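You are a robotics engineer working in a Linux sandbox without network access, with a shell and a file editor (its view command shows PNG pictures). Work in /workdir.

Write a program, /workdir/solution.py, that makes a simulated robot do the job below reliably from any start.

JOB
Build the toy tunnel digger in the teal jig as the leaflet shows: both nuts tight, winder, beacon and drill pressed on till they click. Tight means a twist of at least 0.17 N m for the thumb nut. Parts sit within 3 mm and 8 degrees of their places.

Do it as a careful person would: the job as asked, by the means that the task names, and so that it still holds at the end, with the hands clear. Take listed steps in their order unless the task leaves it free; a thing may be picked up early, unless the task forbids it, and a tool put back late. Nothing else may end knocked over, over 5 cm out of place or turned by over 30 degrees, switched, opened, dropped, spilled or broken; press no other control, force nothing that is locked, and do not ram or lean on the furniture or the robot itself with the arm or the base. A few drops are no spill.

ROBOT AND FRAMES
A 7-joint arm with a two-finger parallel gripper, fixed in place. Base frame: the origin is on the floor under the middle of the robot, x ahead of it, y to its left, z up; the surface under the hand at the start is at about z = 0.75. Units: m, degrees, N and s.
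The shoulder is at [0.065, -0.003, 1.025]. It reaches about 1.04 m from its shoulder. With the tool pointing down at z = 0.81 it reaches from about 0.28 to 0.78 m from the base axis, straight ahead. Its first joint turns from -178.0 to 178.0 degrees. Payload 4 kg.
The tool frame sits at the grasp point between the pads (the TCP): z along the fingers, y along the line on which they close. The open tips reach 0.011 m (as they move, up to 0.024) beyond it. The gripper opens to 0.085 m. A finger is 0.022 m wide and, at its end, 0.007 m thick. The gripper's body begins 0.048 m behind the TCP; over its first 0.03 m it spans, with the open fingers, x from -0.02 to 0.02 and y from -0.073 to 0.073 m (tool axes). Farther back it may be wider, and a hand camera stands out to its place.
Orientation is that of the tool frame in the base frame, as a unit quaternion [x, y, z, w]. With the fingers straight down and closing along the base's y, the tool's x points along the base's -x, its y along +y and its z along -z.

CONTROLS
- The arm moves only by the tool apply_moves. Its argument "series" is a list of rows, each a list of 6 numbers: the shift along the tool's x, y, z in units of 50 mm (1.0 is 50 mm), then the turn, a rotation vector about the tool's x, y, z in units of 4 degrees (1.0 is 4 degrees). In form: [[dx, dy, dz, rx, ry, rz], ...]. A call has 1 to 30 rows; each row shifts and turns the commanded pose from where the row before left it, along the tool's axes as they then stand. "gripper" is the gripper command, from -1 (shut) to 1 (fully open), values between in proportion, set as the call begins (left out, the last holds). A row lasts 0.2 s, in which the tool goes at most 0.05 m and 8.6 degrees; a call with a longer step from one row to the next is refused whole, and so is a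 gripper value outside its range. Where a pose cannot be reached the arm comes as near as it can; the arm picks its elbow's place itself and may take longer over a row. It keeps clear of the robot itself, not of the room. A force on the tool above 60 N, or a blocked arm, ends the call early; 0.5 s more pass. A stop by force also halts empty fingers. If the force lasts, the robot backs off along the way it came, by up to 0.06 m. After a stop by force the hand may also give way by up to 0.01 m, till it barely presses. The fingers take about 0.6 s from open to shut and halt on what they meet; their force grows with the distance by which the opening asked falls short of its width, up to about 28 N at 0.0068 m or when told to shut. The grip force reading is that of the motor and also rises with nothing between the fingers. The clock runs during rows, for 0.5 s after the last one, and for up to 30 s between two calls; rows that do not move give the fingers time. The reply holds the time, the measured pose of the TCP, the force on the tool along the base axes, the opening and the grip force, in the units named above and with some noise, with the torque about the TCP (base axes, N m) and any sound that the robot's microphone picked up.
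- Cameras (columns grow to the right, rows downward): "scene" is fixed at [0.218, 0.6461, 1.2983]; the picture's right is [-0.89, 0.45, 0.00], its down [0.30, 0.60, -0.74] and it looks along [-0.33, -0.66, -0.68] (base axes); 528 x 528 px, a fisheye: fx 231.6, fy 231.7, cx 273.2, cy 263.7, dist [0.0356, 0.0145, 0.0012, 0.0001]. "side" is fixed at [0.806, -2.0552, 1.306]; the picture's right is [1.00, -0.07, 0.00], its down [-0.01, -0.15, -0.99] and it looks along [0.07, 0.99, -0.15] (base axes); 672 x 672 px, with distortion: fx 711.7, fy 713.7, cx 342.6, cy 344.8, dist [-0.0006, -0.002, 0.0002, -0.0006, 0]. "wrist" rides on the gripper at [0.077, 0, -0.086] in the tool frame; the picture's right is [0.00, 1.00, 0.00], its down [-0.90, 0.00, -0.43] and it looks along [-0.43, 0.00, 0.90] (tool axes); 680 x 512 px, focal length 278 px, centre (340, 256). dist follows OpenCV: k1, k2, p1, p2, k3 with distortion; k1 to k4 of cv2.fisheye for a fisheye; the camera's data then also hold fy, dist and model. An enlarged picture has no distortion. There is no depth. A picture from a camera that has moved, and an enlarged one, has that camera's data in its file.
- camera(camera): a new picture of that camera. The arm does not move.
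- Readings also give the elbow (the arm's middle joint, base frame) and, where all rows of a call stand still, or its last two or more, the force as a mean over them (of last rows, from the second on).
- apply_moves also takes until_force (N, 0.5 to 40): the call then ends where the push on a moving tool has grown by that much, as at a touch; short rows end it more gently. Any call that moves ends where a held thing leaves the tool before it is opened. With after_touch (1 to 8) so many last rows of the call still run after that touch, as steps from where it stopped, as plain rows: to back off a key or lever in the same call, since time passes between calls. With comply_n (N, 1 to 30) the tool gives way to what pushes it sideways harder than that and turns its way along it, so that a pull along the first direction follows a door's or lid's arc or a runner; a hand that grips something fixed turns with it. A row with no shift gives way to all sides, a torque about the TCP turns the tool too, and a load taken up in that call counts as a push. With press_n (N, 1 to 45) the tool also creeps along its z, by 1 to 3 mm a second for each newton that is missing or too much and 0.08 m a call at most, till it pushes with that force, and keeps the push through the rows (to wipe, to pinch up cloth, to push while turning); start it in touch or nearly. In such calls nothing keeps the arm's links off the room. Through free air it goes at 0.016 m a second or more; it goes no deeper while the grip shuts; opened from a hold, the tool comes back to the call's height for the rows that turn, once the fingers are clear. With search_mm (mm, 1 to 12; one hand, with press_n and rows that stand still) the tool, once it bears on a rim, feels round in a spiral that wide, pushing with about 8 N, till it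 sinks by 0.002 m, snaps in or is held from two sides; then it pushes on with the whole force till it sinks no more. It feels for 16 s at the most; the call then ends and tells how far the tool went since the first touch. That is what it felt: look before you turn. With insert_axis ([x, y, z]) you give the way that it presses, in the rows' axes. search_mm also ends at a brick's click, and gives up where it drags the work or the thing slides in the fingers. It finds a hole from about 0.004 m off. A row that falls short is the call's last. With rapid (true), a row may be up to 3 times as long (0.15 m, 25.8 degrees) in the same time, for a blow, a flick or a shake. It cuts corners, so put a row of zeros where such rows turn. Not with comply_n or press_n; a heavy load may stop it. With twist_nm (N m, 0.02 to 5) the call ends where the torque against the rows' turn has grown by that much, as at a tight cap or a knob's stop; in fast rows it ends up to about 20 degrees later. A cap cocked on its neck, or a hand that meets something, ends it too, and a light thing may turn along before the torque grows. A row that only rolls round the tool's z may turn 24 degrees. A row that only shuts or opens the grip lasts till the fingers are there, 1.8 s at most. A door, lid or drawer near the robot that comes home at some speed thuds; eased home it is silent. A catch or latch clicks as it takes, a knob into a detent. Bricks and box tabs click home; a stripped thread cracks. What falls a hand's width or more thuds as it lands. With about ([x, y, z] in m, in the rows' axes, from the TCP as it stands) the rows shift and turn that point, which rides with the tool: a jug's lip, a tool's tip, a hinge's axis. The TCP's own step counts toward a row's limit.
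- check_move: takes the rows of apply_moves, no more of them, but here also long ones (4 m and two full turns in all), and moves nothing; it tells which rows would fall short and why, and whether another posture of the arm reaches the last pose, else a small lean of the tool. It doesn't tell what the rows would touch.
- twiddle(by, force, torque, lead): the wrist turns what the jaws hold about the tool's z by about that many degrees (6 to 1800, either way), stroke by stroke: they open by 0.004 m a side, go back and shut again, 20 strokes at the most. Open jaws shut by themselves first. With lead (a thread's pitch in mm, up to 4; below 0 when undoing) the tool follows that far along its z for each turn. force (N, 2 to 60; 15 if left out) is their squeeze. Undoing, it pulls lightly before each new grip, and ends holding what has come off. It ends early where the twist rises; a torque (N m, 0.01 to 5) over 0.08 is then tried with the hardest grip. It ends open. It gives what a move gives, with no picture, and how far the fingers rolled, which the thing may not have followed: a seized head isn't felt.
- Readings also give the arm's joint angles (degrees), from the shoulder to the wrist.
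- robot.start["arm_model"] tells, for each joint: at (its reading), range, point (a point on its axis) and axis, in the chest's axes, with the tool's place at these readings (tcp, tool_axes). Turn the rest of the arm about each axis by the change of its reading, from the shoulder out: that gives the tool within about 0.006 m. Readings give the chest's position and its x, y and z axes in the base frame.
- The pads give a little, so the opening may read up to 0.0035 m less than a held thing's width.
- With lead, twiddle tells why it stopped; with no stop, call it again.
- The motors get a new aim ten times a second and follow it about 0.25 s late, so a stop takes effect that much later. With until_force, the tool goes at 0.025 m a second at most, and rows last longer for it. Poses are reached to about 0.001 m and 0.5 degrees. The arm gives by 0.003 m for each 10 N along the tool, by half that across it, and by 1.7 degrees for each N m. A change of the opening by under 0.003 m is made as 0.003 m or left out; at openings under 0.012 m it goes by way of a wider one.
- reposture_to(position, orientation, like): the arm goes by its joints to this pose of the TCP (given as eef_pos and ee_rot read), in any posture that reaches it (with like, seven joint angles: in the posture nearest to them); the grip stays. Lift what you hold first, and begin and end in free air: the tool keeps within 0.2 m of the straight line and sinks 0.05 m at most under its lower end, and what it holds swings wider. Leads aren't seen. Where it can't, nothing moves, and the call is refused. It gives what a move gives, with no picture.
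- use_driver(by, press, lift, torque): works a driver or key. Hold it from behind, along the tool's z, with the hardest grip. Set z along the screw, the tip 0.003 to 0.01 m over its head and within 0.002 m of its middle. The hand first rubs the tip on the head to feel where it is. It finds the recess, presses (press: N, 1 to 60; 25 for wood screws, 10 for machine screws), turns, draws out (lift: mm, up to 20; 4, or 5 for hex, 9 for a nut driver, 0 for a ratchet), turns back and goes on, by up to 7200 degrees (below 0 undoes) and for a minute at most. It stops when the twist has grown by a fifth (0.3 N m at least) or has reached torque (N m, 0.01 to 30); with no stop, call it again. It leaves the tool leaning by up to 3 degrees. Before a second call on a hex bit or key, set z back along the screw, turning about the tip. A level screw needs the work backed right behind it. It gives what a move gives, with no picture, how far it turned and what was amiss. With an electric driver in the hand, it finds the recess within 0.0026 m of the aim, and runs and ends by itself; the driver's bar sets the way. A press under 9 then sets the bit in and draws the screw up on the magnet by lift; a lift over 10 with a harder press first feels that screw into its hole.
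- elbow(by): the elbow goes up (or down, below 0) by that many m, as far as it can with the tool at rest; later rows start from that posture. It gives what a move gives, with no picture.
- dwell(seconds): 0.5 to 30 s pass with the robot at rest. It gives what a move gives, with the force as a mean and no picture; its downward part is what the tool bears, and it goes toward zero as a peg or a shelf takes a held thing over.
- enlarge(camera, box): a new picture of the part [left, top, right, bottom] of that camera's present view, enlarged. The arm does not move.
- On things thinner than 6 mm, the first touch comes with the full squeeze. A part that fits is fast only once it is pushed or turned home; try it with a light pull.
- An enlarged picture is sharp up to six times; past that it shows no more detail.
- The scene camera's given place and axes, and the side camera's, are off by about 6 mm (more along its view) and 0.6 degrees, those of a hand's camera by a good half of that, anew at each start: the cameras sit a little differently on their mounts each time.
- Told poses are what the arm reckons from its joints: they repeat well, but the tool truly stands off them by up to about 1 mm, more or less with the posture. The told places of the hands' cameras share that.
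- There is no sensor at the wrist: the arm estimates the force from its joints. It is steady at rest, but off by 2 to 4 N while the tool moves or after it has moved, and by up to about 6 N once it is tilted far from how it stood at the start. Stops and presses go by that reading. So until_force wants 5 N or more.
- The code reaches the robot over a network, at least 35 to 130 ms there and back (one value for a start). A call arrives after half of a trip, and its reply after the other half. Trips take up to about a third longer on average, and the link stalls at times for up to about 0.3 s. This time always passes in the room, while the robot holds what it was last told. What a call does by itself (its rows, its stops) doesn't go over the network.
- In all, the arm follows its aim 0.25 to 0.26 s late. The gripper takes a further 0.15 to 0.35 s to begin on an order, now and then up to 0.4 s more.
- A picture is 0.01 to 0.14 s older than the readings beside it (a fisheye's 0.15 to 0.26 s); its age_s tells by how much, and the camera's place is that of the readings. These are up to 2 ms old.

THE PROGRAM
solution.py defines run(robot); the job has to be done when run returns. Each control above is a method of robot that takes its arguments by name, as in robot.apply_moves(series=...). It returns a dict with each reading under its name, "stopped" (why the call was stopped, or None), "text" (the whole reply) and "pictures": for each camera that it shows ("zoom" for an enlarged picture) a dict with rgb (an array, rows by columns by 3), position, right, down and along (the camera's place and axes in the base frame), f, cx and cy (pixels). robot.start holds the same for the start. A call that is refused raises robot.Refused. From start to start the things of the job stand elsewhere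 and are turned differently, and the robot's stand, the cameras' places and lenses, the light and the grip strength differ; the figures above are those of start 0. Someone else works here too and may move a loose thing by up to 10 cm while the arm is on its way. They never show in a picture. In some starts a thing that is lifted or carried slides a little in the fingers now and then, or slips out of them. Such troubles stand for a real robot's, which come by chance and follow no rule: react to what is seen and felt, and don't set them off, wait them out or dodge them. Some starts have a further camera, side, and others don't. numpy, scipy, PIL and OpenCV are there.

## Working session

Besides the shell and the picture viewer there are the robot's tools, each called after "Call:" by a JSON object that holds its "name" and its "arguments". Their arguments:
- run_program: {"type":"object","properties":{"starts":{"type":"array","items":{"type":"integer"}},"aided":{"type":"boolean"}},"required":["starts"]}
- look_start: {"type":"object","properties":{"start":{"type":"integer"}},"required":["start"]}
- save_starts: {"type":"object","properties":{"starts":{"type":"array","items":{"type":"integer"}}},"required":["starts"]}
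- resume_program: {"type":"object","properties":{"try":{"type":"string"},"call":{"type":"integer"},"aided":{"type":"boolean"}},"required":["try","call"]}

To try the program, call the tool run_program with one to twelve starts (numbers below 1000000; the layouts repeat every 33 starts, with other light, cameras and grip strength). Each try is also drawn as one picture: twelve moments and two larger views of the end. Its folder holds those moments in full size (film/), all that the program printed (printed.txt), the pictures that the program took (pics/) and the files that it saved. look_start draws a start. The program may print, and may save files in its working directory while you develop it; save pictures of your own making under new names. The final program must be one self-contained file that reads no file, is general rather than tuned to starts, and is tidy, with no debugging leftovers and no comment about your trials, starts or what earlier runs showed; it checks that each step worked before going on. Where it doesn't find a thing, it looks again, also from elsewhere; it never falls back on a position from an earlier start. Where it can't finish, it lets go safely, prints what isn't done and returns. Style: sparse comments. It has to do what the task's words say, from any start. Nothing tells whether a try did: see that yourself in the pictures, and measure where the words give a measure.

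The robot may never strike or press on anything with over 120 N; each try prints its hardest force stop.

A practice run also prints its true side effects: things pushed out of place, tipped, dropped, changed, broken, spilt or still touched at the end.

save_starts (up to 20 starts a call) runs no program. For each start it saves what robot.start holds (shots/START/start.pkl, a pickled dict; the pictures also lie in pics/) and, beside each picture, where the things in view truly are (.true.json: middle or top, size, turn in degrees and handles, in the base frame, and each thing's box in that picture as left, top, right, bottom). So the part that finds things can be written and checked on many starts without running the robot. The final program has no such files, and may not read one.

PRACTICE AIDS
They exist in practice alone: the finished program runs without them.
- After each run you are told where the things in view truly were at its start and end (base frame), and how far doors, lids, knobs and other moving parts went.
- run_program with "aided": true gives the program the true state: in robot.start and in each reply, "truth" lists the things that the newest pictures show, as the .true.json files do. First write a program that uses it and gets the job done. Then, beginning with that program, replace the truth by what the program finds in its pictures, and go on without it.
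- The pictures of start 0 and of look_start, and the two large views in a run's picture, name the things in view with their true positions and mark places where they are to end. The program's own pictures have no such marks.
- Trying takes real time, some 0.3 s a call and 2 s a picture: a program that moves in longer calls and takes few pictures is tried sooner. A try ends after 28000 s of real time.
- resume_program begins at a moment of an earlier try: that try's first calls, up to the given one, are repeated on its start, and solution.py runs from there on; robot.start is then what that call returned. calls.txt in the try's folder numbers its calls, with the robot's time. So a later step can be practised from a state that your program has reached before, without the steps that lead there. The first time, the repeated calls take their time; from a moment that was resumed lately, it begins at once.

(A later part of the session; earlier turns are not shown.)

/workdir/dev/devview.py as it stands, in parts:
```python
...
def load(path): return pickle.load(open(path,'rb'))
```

```bash
cd /workdir && cat dev/m_jig.py dev/m_big.py dev/m_small.py dev/xlib.py dev/truth.py; head -c 5000 runs/007_start8/printed.txt
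```

```text
from dv import *
def jig(px=115,py=55,ph=8,bx=95,by=24,bh=26,ex=95.8,et=5,ey=20,eh=38,sx=25,sy=28.8,st=7,sh=36,c=2.5,ch=3,cs=2.5,chs=3):
    S=[('grey',box((-px,px),(-py,py),(0,ph))),('teal',box((-bx,bx),(-by,by),(ph,bh)))]
    S+=[('teal',p) for p in mirrored(prism([(ph,ex),(eh-ch,ex),(eh,ex+c),(eh,ex+et),(ph,ex+et)],(-ey,ey),1),0)]
    S+=[('teal',p) for p in mirrored(prism([(sy,ph),(sy,sh-chs),(sy+cs,sh),(sy+st,sh),(sy+st,ph)],(-sx,sx),0),1)]
    return S,[]
import inspect
def defaults(f): return {k:float(v.default) for k,v in inspect.signature(f).parameters.items()}
if __name__=='__main__':
    eye=Eye(); V,G=views6('jig*',eye)
    T=flat(0.399,0.483,0.75,-45.2); par=defaults(jig)
    par,T,shape=bundle(jig,par,T,V,G,eye,True,fixed=list(par),reaches=(6,5,4,3,3,2,2),sig=(0.1e-3,0.02))
    par,T,shape=bundle(jig,par,T,V,G,eye,True,reaches=(2,1.5,1,1,.7,.5,.4,.4),zsig=0.01)
    print((eye.mount[:3,3]-TOLD_MOUNT[:3,3])*1000,rotvec(eye.mount[:3,:3]@TOLD_MOUNT[:3,:3].T))
    pickle.dump(eye.mount,open('mount6.pkl','wb'))
    sheet([draw(V[i],[(shape,T)]) for i in (3,4,6,18,19,20)],3)
from m_jig import *
def chassis(L=95,W=28,t=3,H=30,fl=3,ar=-63,af=72,sw=3.6,sb=8,sc=2,s1=-82,s2=0,s3=32,sr=3,sh=69,br=5.5,bh=18,ph=33,c1=58,c2=87,ct=1.5,cw=12,cb=34,ch=43,cg=4.5,mx=-40,ma=19,mb=17,mh=8,tip=1.3):
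    k='black'
    S=[(k,box((-L,L),(-W,W),(0,fl)))]
    S+=[(k,p) for p in mirrored(box((L-t,L),(-W+t,W-t),(fl,H)),0)]
    for a,b,ca,cb_ in ((-L,ar-sw,1e-3,sc),(ar+sw,af-sw,sc,sc),(af+sw,L,sc,1e-3)):
        S+=[(k,p) for p in mirrored(prism([(sb,a),(H-ca*1.3,a),(H,a+ca),(H,b-cb_),(H-cb_*1.3,b),(sb,b)],(W-t,W),1),1)]
    S+=[(k,p) for p in mirrored(box((-L,L),(W-t,W),(fl,sb)),1)]
    for x,h in ((s1,sh),(s2,sh),(s3,ph)):
        S+=[(k,rod(br,(fl,bh),(x,0))),('steel',rod(sr,(bh,h),(x,0),tip=tip))]
    for x in (c1,c2):
        S+=[(k,box((x-ct,x+ct),(-cw,cw),(fl,cb)))]+[(k,p) for p in mirrored(prism([(cg,cb),(cg,ch-3),(cg+2,ch),(cw,ch),(cw,cb)],(x-ct,x+ct),0),1)]
    S+=[(k,box((mx+s*ma,mx+s*(ma+2.4)),(-12,12),(fl,mh))) for s in (-1,1)]+[(k,box((mx-12,mx+12),(s*mb,s*(mb+2.4)),(fl,mh))) for s in (-1,1)]
    return S,[]
def shell(L=95,W=28,H=26,pz=40,px=19,py=18.5,pr=4,tip=1.2,fx=56,fo=17.5,fi=13,fh=31,h1=-82,h2=-40,h3=0,r1=4,r2=4.5,nw=6,nh=12):
    k='yellow'
    S=[(k,box((-L,L),(-W,W),(nh,H)))]+[(k,p) for p in mirrored(box((-L,L),(nw,W),(0,nh)),1)]+[(k,box((-L,-L+3),(-nw,nw),(0,nh)))]
    S+=[(k,p) for p in mirrored(rod(pr,(H,pz),(px,py),tip=tip),1)]
    S+=[(k,box((fx+s*fi,fx+s*fo),(-fo,fo),(H,fh))) for s in (-1,1)]+[(k,box((fx-fi,fx+fi),(s*fi,s*fo),(H,fh))) for s in (-1,1)]
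    return S,[ring(r1,H,(h1,0)),ring(r2,H,(h2,0)),ring(r1,H,(h3,0))]
if __name__=='__main__':
    eye=Eye(pickle.load(open('mount6.pkl','rb'))); V,G=views6('jig*',eye)
    par=dict(px=114.4,py=54.3,ph=10,bx=95,by=24,bh=28,ex=96,et=4.1,ey=20,eh=40,sx=25,sy=29,st=7,sh=37,c=2.7,ch=3.2,cs=2,chs=3.5)
    par,T,shape=bundle(jig,par,flat(.3988,.4834,.751,-45),V,G,eye,True,reaches=(2,1.5,1,1,.7,.5,.4,.4),zsig=5,fixed=['ex','ph'])
    print((eye.mount[:3,3]-TOLD_MOUNT[:3,3])*1000,rotvec(eye.mount[:3,:3]@TOLD_MOUNT[:3,:3].T))
    pickle.dump(eye.mount,open('mount6b.pkl','wb'))
    V,G=views6('cha*',eye); par=defaults(chassis)
    par,T,shape=bundle(chassis,par,flat(.239,.674,.7505,-43),V,G,eye,fixed=list(par),reaches=(3,2,2,1.5))
    par,T,shape=bundle(chassis,par,T,V,G,eye,reaches=(3,3,2.5,2,2,1.5,1,1,.7,.5,.4,.4),zsig=.3,psig=4)
    ims=[draw(V[i],[(shape,T)],.5) for i in (8,9,10,12,14,21)]
    V,G=views6('she*',eye); par=defaults(shell)
    par,T,shape=bundle(shell,par,flat(.758,.341,.7505,-102),V,G,eye,fixed=list(par),reaches=(3,2,2,1.5))
    par,T,shape=bundle(shell,par,T,V,G,eye,reaches=(3,3,2.5,2,2,1.5,1,1,.7,.5,.4,.4),zsig=.3,psig=4)
    ims+=[draw(V[i],[(shape,T)]) for i in (0,2,10)]
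    sheet(ims,3)
from m_big import *
def axle(r=26.6,y0=32,y1=44,sr=3,rb=25.5,b=1.5):
    return [('steel',rod(sr,(-y0,y0),axis=1))]+[('black',p) for p in mirrored(lathe([(rb,y0),(r,y0+b),(r,y1-b),(rb,y1)],axis=1,n=32),1)],[]
def motor(a=18,b=16,h=44,bv=1.0,sr=2.5,top=65,cr=11,cz=22):
    return [('white',box((-a,a),(-b,b),(0,h),bv)),('steel',rod(sr,(h,top),tip=1))],[ring(cr,s*b,(cz,0),1,s) for s in (-1,1)]
def gear(r=16,t=6,hr=6,h=22,ir=3.3): return [('red',rod(r,(0,t))),('red',rod(hr,(t,h)))],[ring(ir,h)]
def shaft(x0=-44,x1=-34,pr=10.6,x2=-27,x3=-7,br=7,sr=3.5,x4=24,x5=28,fr=10,x6=44,er=7.5):
    return [('green',rod(pr,(x0,x1),axis=0)),('steel',rod(sr,(x1,x4),axis=0)),('green',rod(br,(x2,x3),axis=0)),('green',rod(fr,(x4,x5),axis=0)),('green',rod(er,(x5,x6),axis=0,tip=1.2))],[]
def nut(r=12,h=14,ir=3.2): return [('yellow',rod(r,(0,h)))],[ring(ir,h)]
def pipe(r=7,h=46,fr=8.2,fh=3,ir=4.6): return [('grey',rod(fr,(0,fh))),('grey',rod(r,(fh,h)))],[ring(ir,h)]
def beacon(r=9,h1=13,r2=7,h2=17.5,r3=3,h=20): return [('blue',lathe([(r,0),(r,h1),(r2,h2),(r3,h)]))],[]
def seat(a=12,b=12,h=14,t=6,H=30,bv=0.6): return [('red',box((-a,a),(-b,b),(0,h),bv)),('red',box((-a,-a+t),(-b,b),(h-1,H),bv))],[]
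def cab(a=22,t=3,h1=15,p=6,h2=38,h3=42,pr=2.5,top=48):
    k='orange'; S=[(k,box((-a,a),(-a,a),(h2,h3),.5)),(k,rod(pr,(h3,top),tip=1))]
    S+=[(k,q) for q in mirrored(box((a-t,a),(-a,a),(0,h1)),0)+mirrored(box((-a+t,a-t),(a-t,a),(0,h1)),1)+mirrored(box((a-p,a),(a-p,a),(h1,h2)),0,1)]
    return S,[]
def winder(fr=8.5,fh=3,r=6.5,h=16,w0=5,z1=24,w=15,z2=29,w2=12,H=32,t=2.5):
    return [('steel',rod(fr,(0,fh))),('steel',rod(r,(fh,h))),('steel',prism([(h,-w0),(z1,-w),(z2,-w),(H,-w2),(H,w2),(z2,w),(z1,w),(h,w0)],(-t,t),1))],[]
def drill(r=40,L=98,r2=1.5,hr=7.5,hx=6): return [('brown',lathe([(r,0),(r2,L)],axis=0,n=6))],[]
if __name__=='__main__':
    eye=Eye(pickle.load(open('mount6b.pkl','rb'))); ims=[]
    def go(name,make,T,show,par=None,pre=(2,1.5),**kw):
        par={**defaults(make),**(par or {})}; V,G=views6(name+'*',eye); print('==',name)
        par,T,shape=bundle(make,par,T,V,G,eye,reaches=pre+(2,2,1.5,1.5,1,1,.7,.7,.5,.4,.4),**{'zsig':.2,'psig':4,**kw})
        ims.extend(draw(V[i],[(shape,T)],.6) for i in show); return T
    which=sys.argv[1]
    if which=='a':
        go('cha',chassis,flat(.239,.674,.7503,-43.1),(10,),dict(ar=-66,af=66,sb=10,s3=33,bh=20,ph=36,c1=57.5,c2=86.5,ch=42,ma=18.8,mb=16.6,mh=10.5,fl=3),(),fixed=['tip','fl'])
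        go('axle',axle,flat(.194,.584,.777,-45),(0,1),dof=(0,1,2,5),zsig=1)
        go('motor',motor,flat(.161,.48,.7503,88),(2,3))
        go('shaft',shaft,flat(.267,.404,.772,-42),(1,3),pre=(4,4,3,3),zsig=2,dof=(0,1,2,3,4,5),fixed=['x6'])
        go('red',gear,flat(.051,.568,.7503),(0,),dof=(0,1,2))
        go('blue',gear,flat(.259,.504,.7503),(0,),dict(r=13,hr=5.5),dof=(0,1,2))
    else:
        go('nut',nut,flat(.305,.335,.7503),(0,),dof=(0,1,2))
        go('pipe',pipe,flat(.387,.342,.7503),(0,),dof=(0,1,2))
        go('beacon',beacon,flat(.427,.323,.7503),(0,),dof=(0,1,2))
        go('seat',seat,flat(.546,.409,.7503,-55),(3,))
        go('cab',cab,flat(.502,.164,.7503,145),(0,))
        go('winder',winder,flat(.644,.157,.7503,-169),(0,3))
        T=pose((.470,.305,.7503+.0327),rot(EZ,-45)@rot(EY,18.7))
        T=go('drill',drill,T,(1,3),pre=(15,15,12,12,8,8,6,6,4,4,3,3),dof=range(6),zsig=5,fixed=['hr','hx']); print(T.round(4))
    sheet(ims,3)
import numpy as np, cv2, pickle, json
from scipy.spatial.transform import Rotation as Rot
def Rz(a): return Rot.from_euler('z',a,degrees=True).as_matrix()
def Ry(a): return Rot.from_euler('y',a,degrees=True).as_matrix()
def Rx(a): return Rot.from_euler('x',a,degrees=True).as_matrix()
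DOWN=np.diag([-1.,1,-1])
CAMP=np.array([0.077,0,-0.086]); CAMA=np.array([-0.43,0,0.903])
class X:
    def __init__(s,robot):
        s.r=robot; s.take(robot.start); s.log=[]
    def take(s,d):
        s.d=d
        if 'eef_pos' in d:
            s.p=np.array(d['eef_pos']); s.R=Rot.from_quat(d['ee_rot']).as_matrix(); s.j=d['joint angles']
        return d
    def rows(s,p,R,step=0.04,ang=7.5,p0=None,R0=None):
        p0=s.p if p0 is None else p0; R0=s.R if R0 is None else R0
        rv=Rot.from_matrix(R0.T@R).as_rotvec()
        n=max(1,int(np.ceil(np.linalg.norm(p-p0)/step)),int(np.ceil(np.degrees(np.linalg.norm(rv))/ang)))
        out=[]
        for i in range(n):
            Ri=R0@Rot.from_rotvec(rv*i/n).as_matrix()
            out.append([*(Ri.T@(p-p0)/n/0.05),*(np.degrees(rv)/n/4)])
        return [[float(v) for v in r] for r in out]
    def go(s,p,R=None,step=0.04,ang=7.5,**kw):
        p=np.array(p,float); R=s.R if R is None else R
        rows=s.rows(p,R,step,ang)
        while rows:
            d=s.take(s.r.apply_moves(series=rows[:30],**kw)); rows=rows[30:]
            if d['stopped']: print('STOP',d['stopped']); break
        print('go err',np.round((s.p-p)*1000,1),np.round(np.degrees(Rot.from_matrix(R.T@s.R).as_rotvec()),2),'j',s.j,'F',d['wrist_force'])
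        return d
    def campose(s,target,dist,yaw,tilt):
        R=Rz(yaw)@Ry(-tilt)@DOWN
        c=np.array(target)-R@CAMA*dist
        return c-R@CAMP,R
    def pic(s,name=None):
        d=s.r.camera(camera='wrist'); P=d['pictures']['wrist']; s.keep(name,P,d); return P
    def zoom(s,box,name=None,cam='wrist'):
        d=s.r.enlarge(camera=cam,box=[int(b) for b in box]); P=d['pictures']['zoom']; s.keep(name,P,d); return P
    def zoom_at(s,pt,size,name=None):
        c=s.p+s.R@CAMP; q=s.R.T@(np.array(pt)-c)
        z=q@CAMA; u=340+277.7*q[1]/z; v=256+277.7*(q@np.array([-0.903,0,-0.43]))/z
        h=max(277.7*size/z/2,42.7); w=h*680/512
        u=np.clip(u,w,680-w); v=np.clip(v,h,512-h)
        return s.zoom([u-w,v-h,u+w,v+h],name)
    def keep(s,name,P,d):
        if name:
            pickle.dump(dict(P,p=s.p,R=s.R,j=s.j,truth=d.get('truth')),open(name+'.pkl','wb'))
            cv2.imwrite('x_'+name+'.png',P['rgb'][...,::-1])
def ray(P,u,v):
    d=np.array(P['along'])+np.array(P['right'])*(u-P['cx'])/P['f']+np.array(P['down'])*(v-P['cy'])/P['f']
    return d/np.linalg.norm(d)
def hit(P,u,v,z):
    d=ray(P,u,v); c=np.array(P['position']); return c+d*(z-c[2])/d[2]
def proj(P,X):
    q=np.asarray(X)-np.array(P['position']); z=q@np.array(P['along'])
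    return np.stack([P['cx']+P['f']*(q@np.array(P['right']))/z,P['cy']+P['f']*(q@np.array(P['down']))/z],-1)
SH=np.array([0.06,0,1.025])
def wrap(a): return (a+180)%360-180
def split(R):
    z=R[:,2]; ax=np.cross([0,0,-1],z); s=np.linalg.norm(ax)
    t=ax/s*np.arctan2(s,-z[2]) if s>1e-9 else np.zeros(3)
    M=Rot.from_rotvec(-t).as_matrix()@R@DOWN
    return t,np.degrees(np.arctan2(M[1,0],M[0,0]))
def join(t,yaw): return Rot.from_rotvec(t).as_matrix()@Rz(yaw)@DOWN
def arm(p,R):
    w=p-0.3095*R[:,2]-SH; d=np.linalg.norm(w); az=np.arctan2(w[1],w[0]); r=np.hypot(w[0],w[1])
    dd=min(d,0.735); a=np.arccos((0.4208**2+dd*dd-0.3143**2)/(2*0.4208*dd)); el=np.arctan2(w[2],r)+a
    E=0.4208*np.array([np.cos(el)*np.cos(az),np.cos(el)*np.sin(az),np.sin(el)]); f=w-E; f/=np.linalg.norm(f)
    z=R[:,2]; j6=np.degrees(np.arccos(f@z)); o=f-(f@z)*z
    return d,j6,np.degrees(np.arctan2(o@R[:,1],o@R[:,0])),np.degrees(az)
def torows(path):
    out=[]
    for (p0,R0),(p1,R1) in zip(path,path[1:]):
        out+=X.rows(None,p1,R1,0.045,8.4,p0,R0)
    return out
def travel(x,p,R,lift=0.0,**kw):
    p=np.array(p,float); t0,y0=split(x.R); t1,y1=split(R)
    a0=arm(x.p,x.R); a1=arm(p,R)
    j0=a0[2]+360*round((x.j[6]-a0[2])/360)
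    want=(a1[2]-j0)+(a1[3]-a0[3]); dy=y1-y0; dy+=360*round((want-dy)/360)
    n=int(max(1,np.ceil((np.linalg.norm(p-x.p)+2*lift)/0.035),np.ceil((abs(dy)+np.degrees(np.linalg.norm(t1-t0)))/8)))
    path=[]
    for s in np.linspace(0,1,n+1):
        q=x.p+(p-x.p)*s+np.array([0,0,lift*np.sin(np.pi*s)]); Q=join(t0+(t1-t0)*s,y0+dy*s)
        if 0<s<1:
            w=q-0.3095*Q[:,2]-SH; d=np.linalg.norm(w)
            if d>0.725:
                r=np.hypot(w[0],w[1]); q[:2]-=w[:2]*(1-np.sqrt(0.725**2-w[2]**2)/r)
        path.append((q,Q))
    rows=torows(path)
    while rows:
        d=x.take(x.r.apply_moves(series=rows[:30],**kw)); rows=rows[30:]
        if d['stopped']: print('STOP',d['stopped']); break
    if abs(x.j[2])>15:
        x.take(x.r.elbow(by=0.1))
    if np.linalg.norm(x.p-p)>0.003: print('travel err',np.round((x.p-p)*1000,1),np.round(np.degrees(Rot.from_matrix(R.T@x.R).as_rotvec()),2),'j',x.j,'pred',np.round(a1,2))
    return d
import json,glob,numpy as np
def truth(s):
    out={}
    for f in glob.glob(f'/workdir/shots/{s}/pics/*.true.json'):
        for t in json.load(open(f))['things']:
            out[(t['name'],tuple(t['centre']))]=t
    return list(out.values())
arr [0.2 0.4 0.8] [ 0.16  0.01 -0.23] F [-1.0, 0.8, -0.2] [-0.12, -0.25, 0.05] 4.4 None 0.0853
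zero [ 0.  -0.8  0.9] [ 0.16  0.01 -0.23] F [-0.2, 0.9, -0.6] [-0.11, -0.14, -0.03] 5.9 None 0.0853
zero [ 0.  -0.6  1. ] [ 0.09 -0.07 -0.23] F [-0.1, 0.9, -0.6] [-0.1, -0.13, -0.01] 6.7 None 0.0853
zero [-0.1 -0.7  0.9] [ 0.16  0.01 -0.23] F [-0.2, 0.9, -0.5] [-0.13, -0.13, -0.03] 7.5 None 0.0853
x0.2 [-0.1 -0.6  0.9] [ 0.16  0.01 -0.23] F [-0.2, 0.8, -0.5] [-0.1, -0.14, -0.02] 8.5 None 0.0853
x0.2 [-0.1 -0.6  0.9] [ 0.16  0.01 -0.23] F [-0.2, 0.9, -0.5] [-0.12, -0.15, -0.03] 9.4 None 0.0853
x0.5 [0.1 0.5 1. ] [ 0.16  0.01 -0.23] F [0.0, 1.1, -0.3] [-0.1, -0.1, -0.04] 10.4 None 0.0853
x-0.5 [0.2 0.5 1. ] [ 0.16  0.01 -0.23] F [0.1, 1.2, -0.2] [-0.12, -0.08, -0.04] 11.4 None 0.0853
x1 [0.2 0.5 1.1] [ 0.16  0.01 -0.23] F [0.0, 1.3, -0.3] [-0.13, -0.1, -0.04] 12.4 None 0.0853
x-1.4 [ 0.  -0.6  1.1] [ 0.09 -0.07 -0.23] F [-0.3, 1.2, 0.1] [-0.09, -0.18, 0.01] 13.3 None 0.0853
to and fro [-0.2  0.2  0.2] [ 0.24  0.1  -0.3 ] F [0.8, 0.1, -1.5] [0.06, -0.02, 0.09] 15.0 None 0.0853
to and fro [-0.4 -0.3  0.5] [0.15 0.18 0.18] F [0.8, -0.6, 0.2] [0.02, 0.17, 0.2] 16.7 None 0.0853
zero [ 0.  -0.1  0.5] [0.07 0.09 0.18] F [0.1, -1.0, -0.2] [0.04, 0.01, 0.13] 17.7 None 0.0853
[41.3, 57.0, 68.2, 82.2, -53.2, 76.3, 9.7] 20.2
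[-1.1, 43.3, -17.1, 80.0, 14.0, 58.7, 81.2]
roll [ 0.4 -0.3  0.8] [ 0.03 -0.32  0.02] F [-0.1, -0.5, 1.6] [0.05, -0.15, 0.17] 22.2 None 0.0853
[15.7, 41.9, 13.2, 81.1, -10.5, 58.1, -20.4] 25.8
[-1.2, 43.2, -17.0, 80.3, 13.8, 58.5, 81.2]
roll [-0.1 -0.7  0.5] [-0.15 -0.18  0.1 ] F [-1.6, -0.9, 0.9] [0.12, -0.42, 0.15] 29.3 None 0.0853
0.0853
0.0257
0.0853
0.0251
shut [ 0.3  0.1 -0.8] [ 0.01 -0.16 -0.23] F [-1.2, 1.2, -1.9] [-0.17, -0.32, 0.15] 46.1 None 0.0
near [ -0.1   0.6 -80.6] [ 0.01 -0.16 -0.23] F [-1.1, -0.5, 1.1] [0.14, -0.19, -0.01] 47.0 None 0.0
touch [ -0.3   0.5 -86. ] [ 0.01 -0.16 -0.23] F [-0.6, -2.0, 1.0] [0.25, -0.04, 0.05] 48.3 stopped in row 3: the force on the tool changed by as much as was asked; the commanded pose now lies on the row's line, as far along as the tool got 0.0
clock: 48.3
eef_pos: [0.5997, 0.0805, 0.774]
ee_rot: [0.641, 0.767, -0.001, 0.001]
wrist_force: [-0.6, -2.0, 1.0]
torque: [0.25, -0.04, 0.05]
gripper_width: 0.0
grasp_force: 29.5
joint angles: [4.4, 49.5, -7.0, 84.3, 7.5, 46.7, 86.1]
elbow: [0.3791, 0.0188, 1.2991]
joints allow a turn about the tool's z of: [310.0, -120.0]
chest position: [-0.0, 0.0002, 1.0248]
chest axes: [[1.0, 0.0, 0.0], [0.0, 1.0, 0.0], [0.0, 0.0, 1.0]]
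stopped in row 3: the force on the tool changed by as much as was asked; the commanded pose now lies on the row's line, as far along as the tool got
zero [ -0.2   0.5 -86. ] [ 0.01 -0.16 -0.23] F [-0.3, -1.9, 0.2] [0.24, -0.05, 0.06] 49.3 None 0.0
zero [ -0.2   0.5 -86. ] [ 0.01 -0.16 -0.23] F [-0.2, -1.9, 0.2] [0.22, -0.05, 0.05] 50.3 None 0.0
push [ -0.2   0.5 -86. ] [ 0.01 -0.16 -0.23] F [-0.7, -2.0, 2.6] [0.25, -0.04, 0.06] 51.4 None 0.0
push [ -0.2   0.5 -86. ] [-0.07 -0.09 -0.23] F [-1.2, -2.1, 4.4] [0.25, -0.02, 0.05] 52.6 None 0.0
push [ -0.2   0.5 -86. ] [-0.07 -0.09 -0.23] F [-1.9, -2.3, 6.1] [0.25, 0.01, 0.06] 53.8 None 0.0
back [ -0.2   0.5 -86. ] [ 0.01 -0.16 -0.23] F [-0.7, -2.0, 2.8] [0.26, -0.02, 0.07] 55.0 None 0.0
back [ -0.3   0.5 -85.4] [ 0.01 -0.16 -0.23] F [-0.1, -1.5, 0.1] [0.2, -0.02, 0.07] 56.1 None 0.0
back [  0.    0.5 -82.9] [-0.07 -0.09 -0.23] F [-0.1, -1.5, 0.3] [0.22, -0.06, 0.05] 57.3 None 0.0
press [  0.2   0.5 -86.3] [-0.16 -0.01 -0.3 ] F [-5.3, -1.1, 15.3] [0.15, -0.05, 0.11] 59.9 None 0.0
clock: 59.9
eef_pos: [0.6002, 0.0805, 0.7737]
ee_rot: [0.641, 0.768, 0.001, 0.001]
wrist_force: [-5.3, -1.1, 15.3]
mean force: [-4.81, -1.15, 13.93]
torque: [0.15, -0.05, 0.11]
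gripper_width: 0.0
grasp_force: 28.9
joint angles: [4.2, 49.5, -7.2, 84.3, 7.6, 46.5, 86.1]
elbow: [0.3791, 0.0179, 1.298]
joints allow a turn about the tool's z of: [310.0, -120.0]
chest position: [-0.0004, 0.0002, 1.0248]
chest axes: [[1.0, 0.0, 0.0004], [0.0, 1.0, 0.0], [-0.0004, 0.0, 1.0]]
zero [  0.2   0.5 -86.3] [-0.16 -0.01 -0.3 ] F [-5.1, -1.0, 15.2] [0.13, 0.0, 0.11] 60.8 None 0.0
up [ -0.6   0.5 -13.7] [-0.15 -0.18 -0.23] F [-2.3, 0.1, 0.7] [-0.09, -0.41, 0.15] 62.0 None 0.0
```

```bash
cd /workdir && cat dev/e3.py; ls runs/007_start8; cat dev/mont.py dev/ortho.py; python -c "
import json;print(json.dumps(json.load(open('shots/8/pics/000_wrist.true.json')))[:2500])" ; ls shots/8/pics
```

```text
def run(robot):
    x=X(robot)
    def mv(rows,**kw):
        d=x.take(robot.apply_moves(series=rows,**kw)); return d
    def show(tag): print(tag,np.round((x.p-p)*1000,1),np.round(np.degrees(Rot.from_matrix(R.T@x.R).as_rotvec()),2),'F',x.d['wrist_force'],x.d['torque'],x.d['clock'],x.d['stopped'],x.d['gripper_width'])
    p=np.array([0.60,0.08,0.86]); R=join(np.zeros(3),-80)
    travel(x,p,R); show('arr')
    Z=[0]*6
    for i in range(3): mv([Z]); show('zero')
    for d in (0.2,0.2,0.5,-0.5,1,-1.4): mv([[d/50,0,0,0,0,0],Z]); show(f'x{d}')
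    for i in range(2): mv([[0.8,0,0,0,0,0]]); mv([[-0.8,0,0,0,0,0]]); show('to and fro')
    mv([Z,Z]); show('zero')
    mv([[0,0,0,0,0,6]]*5); print(x.j,x.d['clock']); mv([[0,0,0,0,0,-6]]*5); print(x.j); show('roll')
    mv([[0,0,0,0,0,2]]*15); print(x.j,x.d['clock']); mv([[0,0,0,0,0,-2]]*15); print(x.j); show('roll')
    S=robot.start['pictures']['side']
    for yaw in (-90,0):
        travel(x,p+[0,0,0.05],join(np.zeros(3),yaw-0.0 if yaw else -178))
        for g in (1,-0.4):
            mv([Z],gripper=g); u,v=proj(S,x.p+[0,0,0.08]); x.zoom([u-56,v-56,u+56,v+56],f'side{yaw}_{g}','side')
            x.zoom([190,270,490,496],f'fing{yaw}_{g}'); print(x.d['gripper_width'])
    travel(x,p,R); mv([Z],gripper=-1); show('shut')
    mv([[0,0,0.8,0,0,0]]*2); show('near')
    d=mv([[0,0,0.1,0,0,0]]*4,until_force=6); show('touch'); print(d['text'])
    for i in range(2): mv([Z,Z]); show('zero')
    for i in range(3): mv([[0,0,0.02,0,0,0],Z,Z]); show('push')
    for i in range(3): mv([[0,0,-0.04,0,0,0],Z,Z]); show('back')
    d=mv([Z]*10,press_n=15); show('press'); print(d['text'])
    mv([Z,Z]); show('zero')
    mv([[0,0,-0.8,0,0,0]]*2); show('up')
calls.txt
film
film.png
fing-90_-0.4.pkl
fing-90_1.pkl
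fing0_-0.4.pkl
fing0_1.pkl
pics
printed.txt
side-90_-0.4.pkl
side-90_1.pkl
side0_-0.4.pkl
side0_1.pkl
solution.py
x_fing-90_-0.4.png
x_fing-90_1.png
x_fing0_-0.4.png
x_fing0_1.png
x_side-90_-0.4.png
x_side-90_1.png
x_side0_-0.4.png
x_side0_1.png
import sys
from PIL import Image, ImageDraw
args=sys.argv[1:]; cols=int(args[0]); rot=int(args[1]); fs=args[2:]
ims=[Image.open(f).convert('RGB').rotate(rot,expand=True) for f in fs]
w=max(i.width for i in ims); h=max(i.height for i in ims)
W=Image.new('RGB',(w*cols,h*((len(ims)+cols-1)//cols)))
for k,i in enumerate(ims):
    ImageDraw.Draw(i).text((3,3),fs[k].split('/')[-1],fill=(255,0,255))
    W.paste(i,((k%cols)*w,(k//cols)*h))
W.save('/workdir/pics/m.png')
import pickle,numpy as np,cv2
from truth import truth
def projg(P,X):
    q=X-P['position']; x=q@P['right']; y=q@P['down']; z=q@P['along']
    if P.get('model')=='fisheye':
        r=np.hypot(x,y); th=np.arctan2(r,z); k=P['dist']; td=th*(1+k[0]*th**2+k[1]*th**4+k[2]*th**6+k[3]*th**8)
        return P['cx']+P['f']*td*x/r,P['cy']+P['fy']*td*y/r
    z=np.maximum(z,1e-3)
    return P['cx']+P['f']*x/z,P['cy']+P['f']*y/z
if __name__=='__main__':
  for page in range(2):
    ims=[]
    for s in range(page*18,page*18+18):
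        d=pickle.load(open(f'../shots/{s}/start.pkl','rb'))
        T=truth(s); C=np.array([t['centre'] for t in T])
        ch=[t for t in T if 'chassis' in t['name']][0]['centre']; sh=[t for t in T if 'shell' in t['name']][0]['centre']
        m=(np.array(ch)+sh)/2; az=np.arctan2(m[1],m[0]-0.06)
        ev=np.array([np.cos(az),np.sin(az),0]); eu=np.array([np.sin(az),-np.cos(az),0]); o=np.array([0.06,0,0.76])
        res=0.002
        U,V=np.meshgrid(np.arange(-.62,.62,res),np.arange(.95,.25,-res))
        X=o+U[...,None]*eu+V[...,None]*ev
        u,v=projg(d['pictures']['scene'],X)
        im=cv2.remap(d['pictures']['scene']['rgb'],u.astype('f4'),v.astype('f4'),cv2.INTER_CUBIC)
        im=np.clip(im*(200/np.percentile(im,90)),0,255).astype('u1')
        cv2.circle(im,(310,475),int(.72/res),(255,0,255),1)
        e=np.array(d['eef_pos'])-o; cv2.drawMarker(im,(int(310+e@eu/res),int(475-e@ev/res)),(255,0,0),cv2.MARKER_CROSS,10)
        cv2.putText(im,f'{s} az{np.degrees(az):.0f}',(5,20),0,0.7,(255,0,255),2)
        ims.append(im)
    W=np.vstack([np.hstack(ims[i*3:i*3+3]) for i in range(6)])
    cv2.imwrite(f'../pics/lay{page}.png',W[...,::-1])
{"time_s": 0.0, "things": [{"name": "black chassis", "centre": [0.239, 0.674, 0.784], "size": [0.19, 0.056, 0.069], "yaw": -43.0, "tilt": 0, "foot_top_z": [0.75, 0.819], "box": [590, 0, 680, 104]}, {"name": "wheel axle", "centre": [0.124, 0.643, 0.777], "size": [0.054, 0.088, 0.054], "yaw": -39.0, "tilt": 9, "foot_top_z": [0.746, 0.808]}, {"name": "wheel axle", "centre": [0.194, 0.584, 0.777], "size": [0.054, 0.088, 0.054], "yaw": -45.0, "tilt": 9, "foot_top_z": [0.746, 0.808]}, {"name": "white motor", "centre": [0.161, 0.48, 0.782], "size": [0.036, 0.032, 0.065], "yaw": 88.0, "tilt": 0, "foot_top_z": [0.75, 0.815]}, {"name": "red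 gear", "centre": [0.051, 0.568, 0.761], "size": [0.035, 0.035, 0.022], "yaw": -156.0, "tilt": 0, "foot_top_z": [0.75, 0.772]}, {"name": "blue gear", "centre": [0.259, 0.504, 0.761], "size": [0.028, 0.028, 0.022], "yaw": -25.0, "tilt": 0, "foot_top_z": [0.75, 0.772], "box": [500, 4, 537, 46]}, {"name": "green shaft", "centre": [0.267, 0.404, 0.772], "size": [0.022, 0.022, 0.088], "yaw": 48.0, "tilt": 90, "foot_top_z": [0.759, 0.785], "box": [383, 0, 462, 77]}, {"name": "yellow shell", "centre": [0.758, 0.341, 0.77], "size": [0.19, 0.056, 0.04], "yaw": -102.0, "tilt": 0, "foot_top_z": [0.75, 0.79], "box": [290, 363, 407, 413]}, {"name": "exhaust pipe", "centre": [0.345, 0.393, 0.773], "size": [0.017, 0.016, 0.046], "yaw": -47.0, "tilt": 0, "foot_top_z": [0.75, 0.796], "box": [390, 114, 413, 131]}, {"name": "exhaust pipe", "centre": [0.387, 0.342, 0.773], "size": [0.017, 0.016, 0.046], "yaw": -2.0, "tilt": 0, "foot_top_z": [0.75, 0.796], "box": [344, 154, 360, 174]}, {"name": "red seat", "centre": [0.546, 0.409, 0.765], "size": [0.024, 0.024, 0.03], "yaw": -55.0, "tilt": 0, "foot_top_z": [0.75, 0.78], "box": [386, 268, 412, 292]}, {"name": "orange cab", "centre": [0.502, 0.164, 0.774], "size": [0.044, 0.044, 0.048], "yaw": 145.0, "tilt": 0, "foot_top_z": [0.75, 0.798], "box": [184, 229, 242, 285]}, {"name": "thumb nut", "centre": [0.383, 0.261, 0.757], "size": [0.025, 0.024, 0.014], "yaw": 51.0, "tilt": 0, "foot_top_z": [0.75, 0.764], "box": [270, 147, 294, 171]}, {"name": "thumb nut", "centre": [0.305, 0.335, 0.757], "size": [0.025, 0.024, 0.014], "yaw": -24.0, "tilt": 0, "foot_top_z": [0.75, 0.764], "box": [334, 65, 359, 95]}, {"name": "blue beacon", "centre": [0.427, 0.323, 0.76], "size": [0.018, 0.018, 0.02], "yaw": -64.0, "tilt": 0, "foot_top_z": [0.75, 0.77], "box":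 [328, 188, 343, 205]}, {"name": "silver winder", "centre": [0
000_scene.json
000_scene.png
000_scene.true.json
000_side.json
000_side.png
000_side.true.json
000_wrist.json
000_wrist.png
000_wrist.true.json
```

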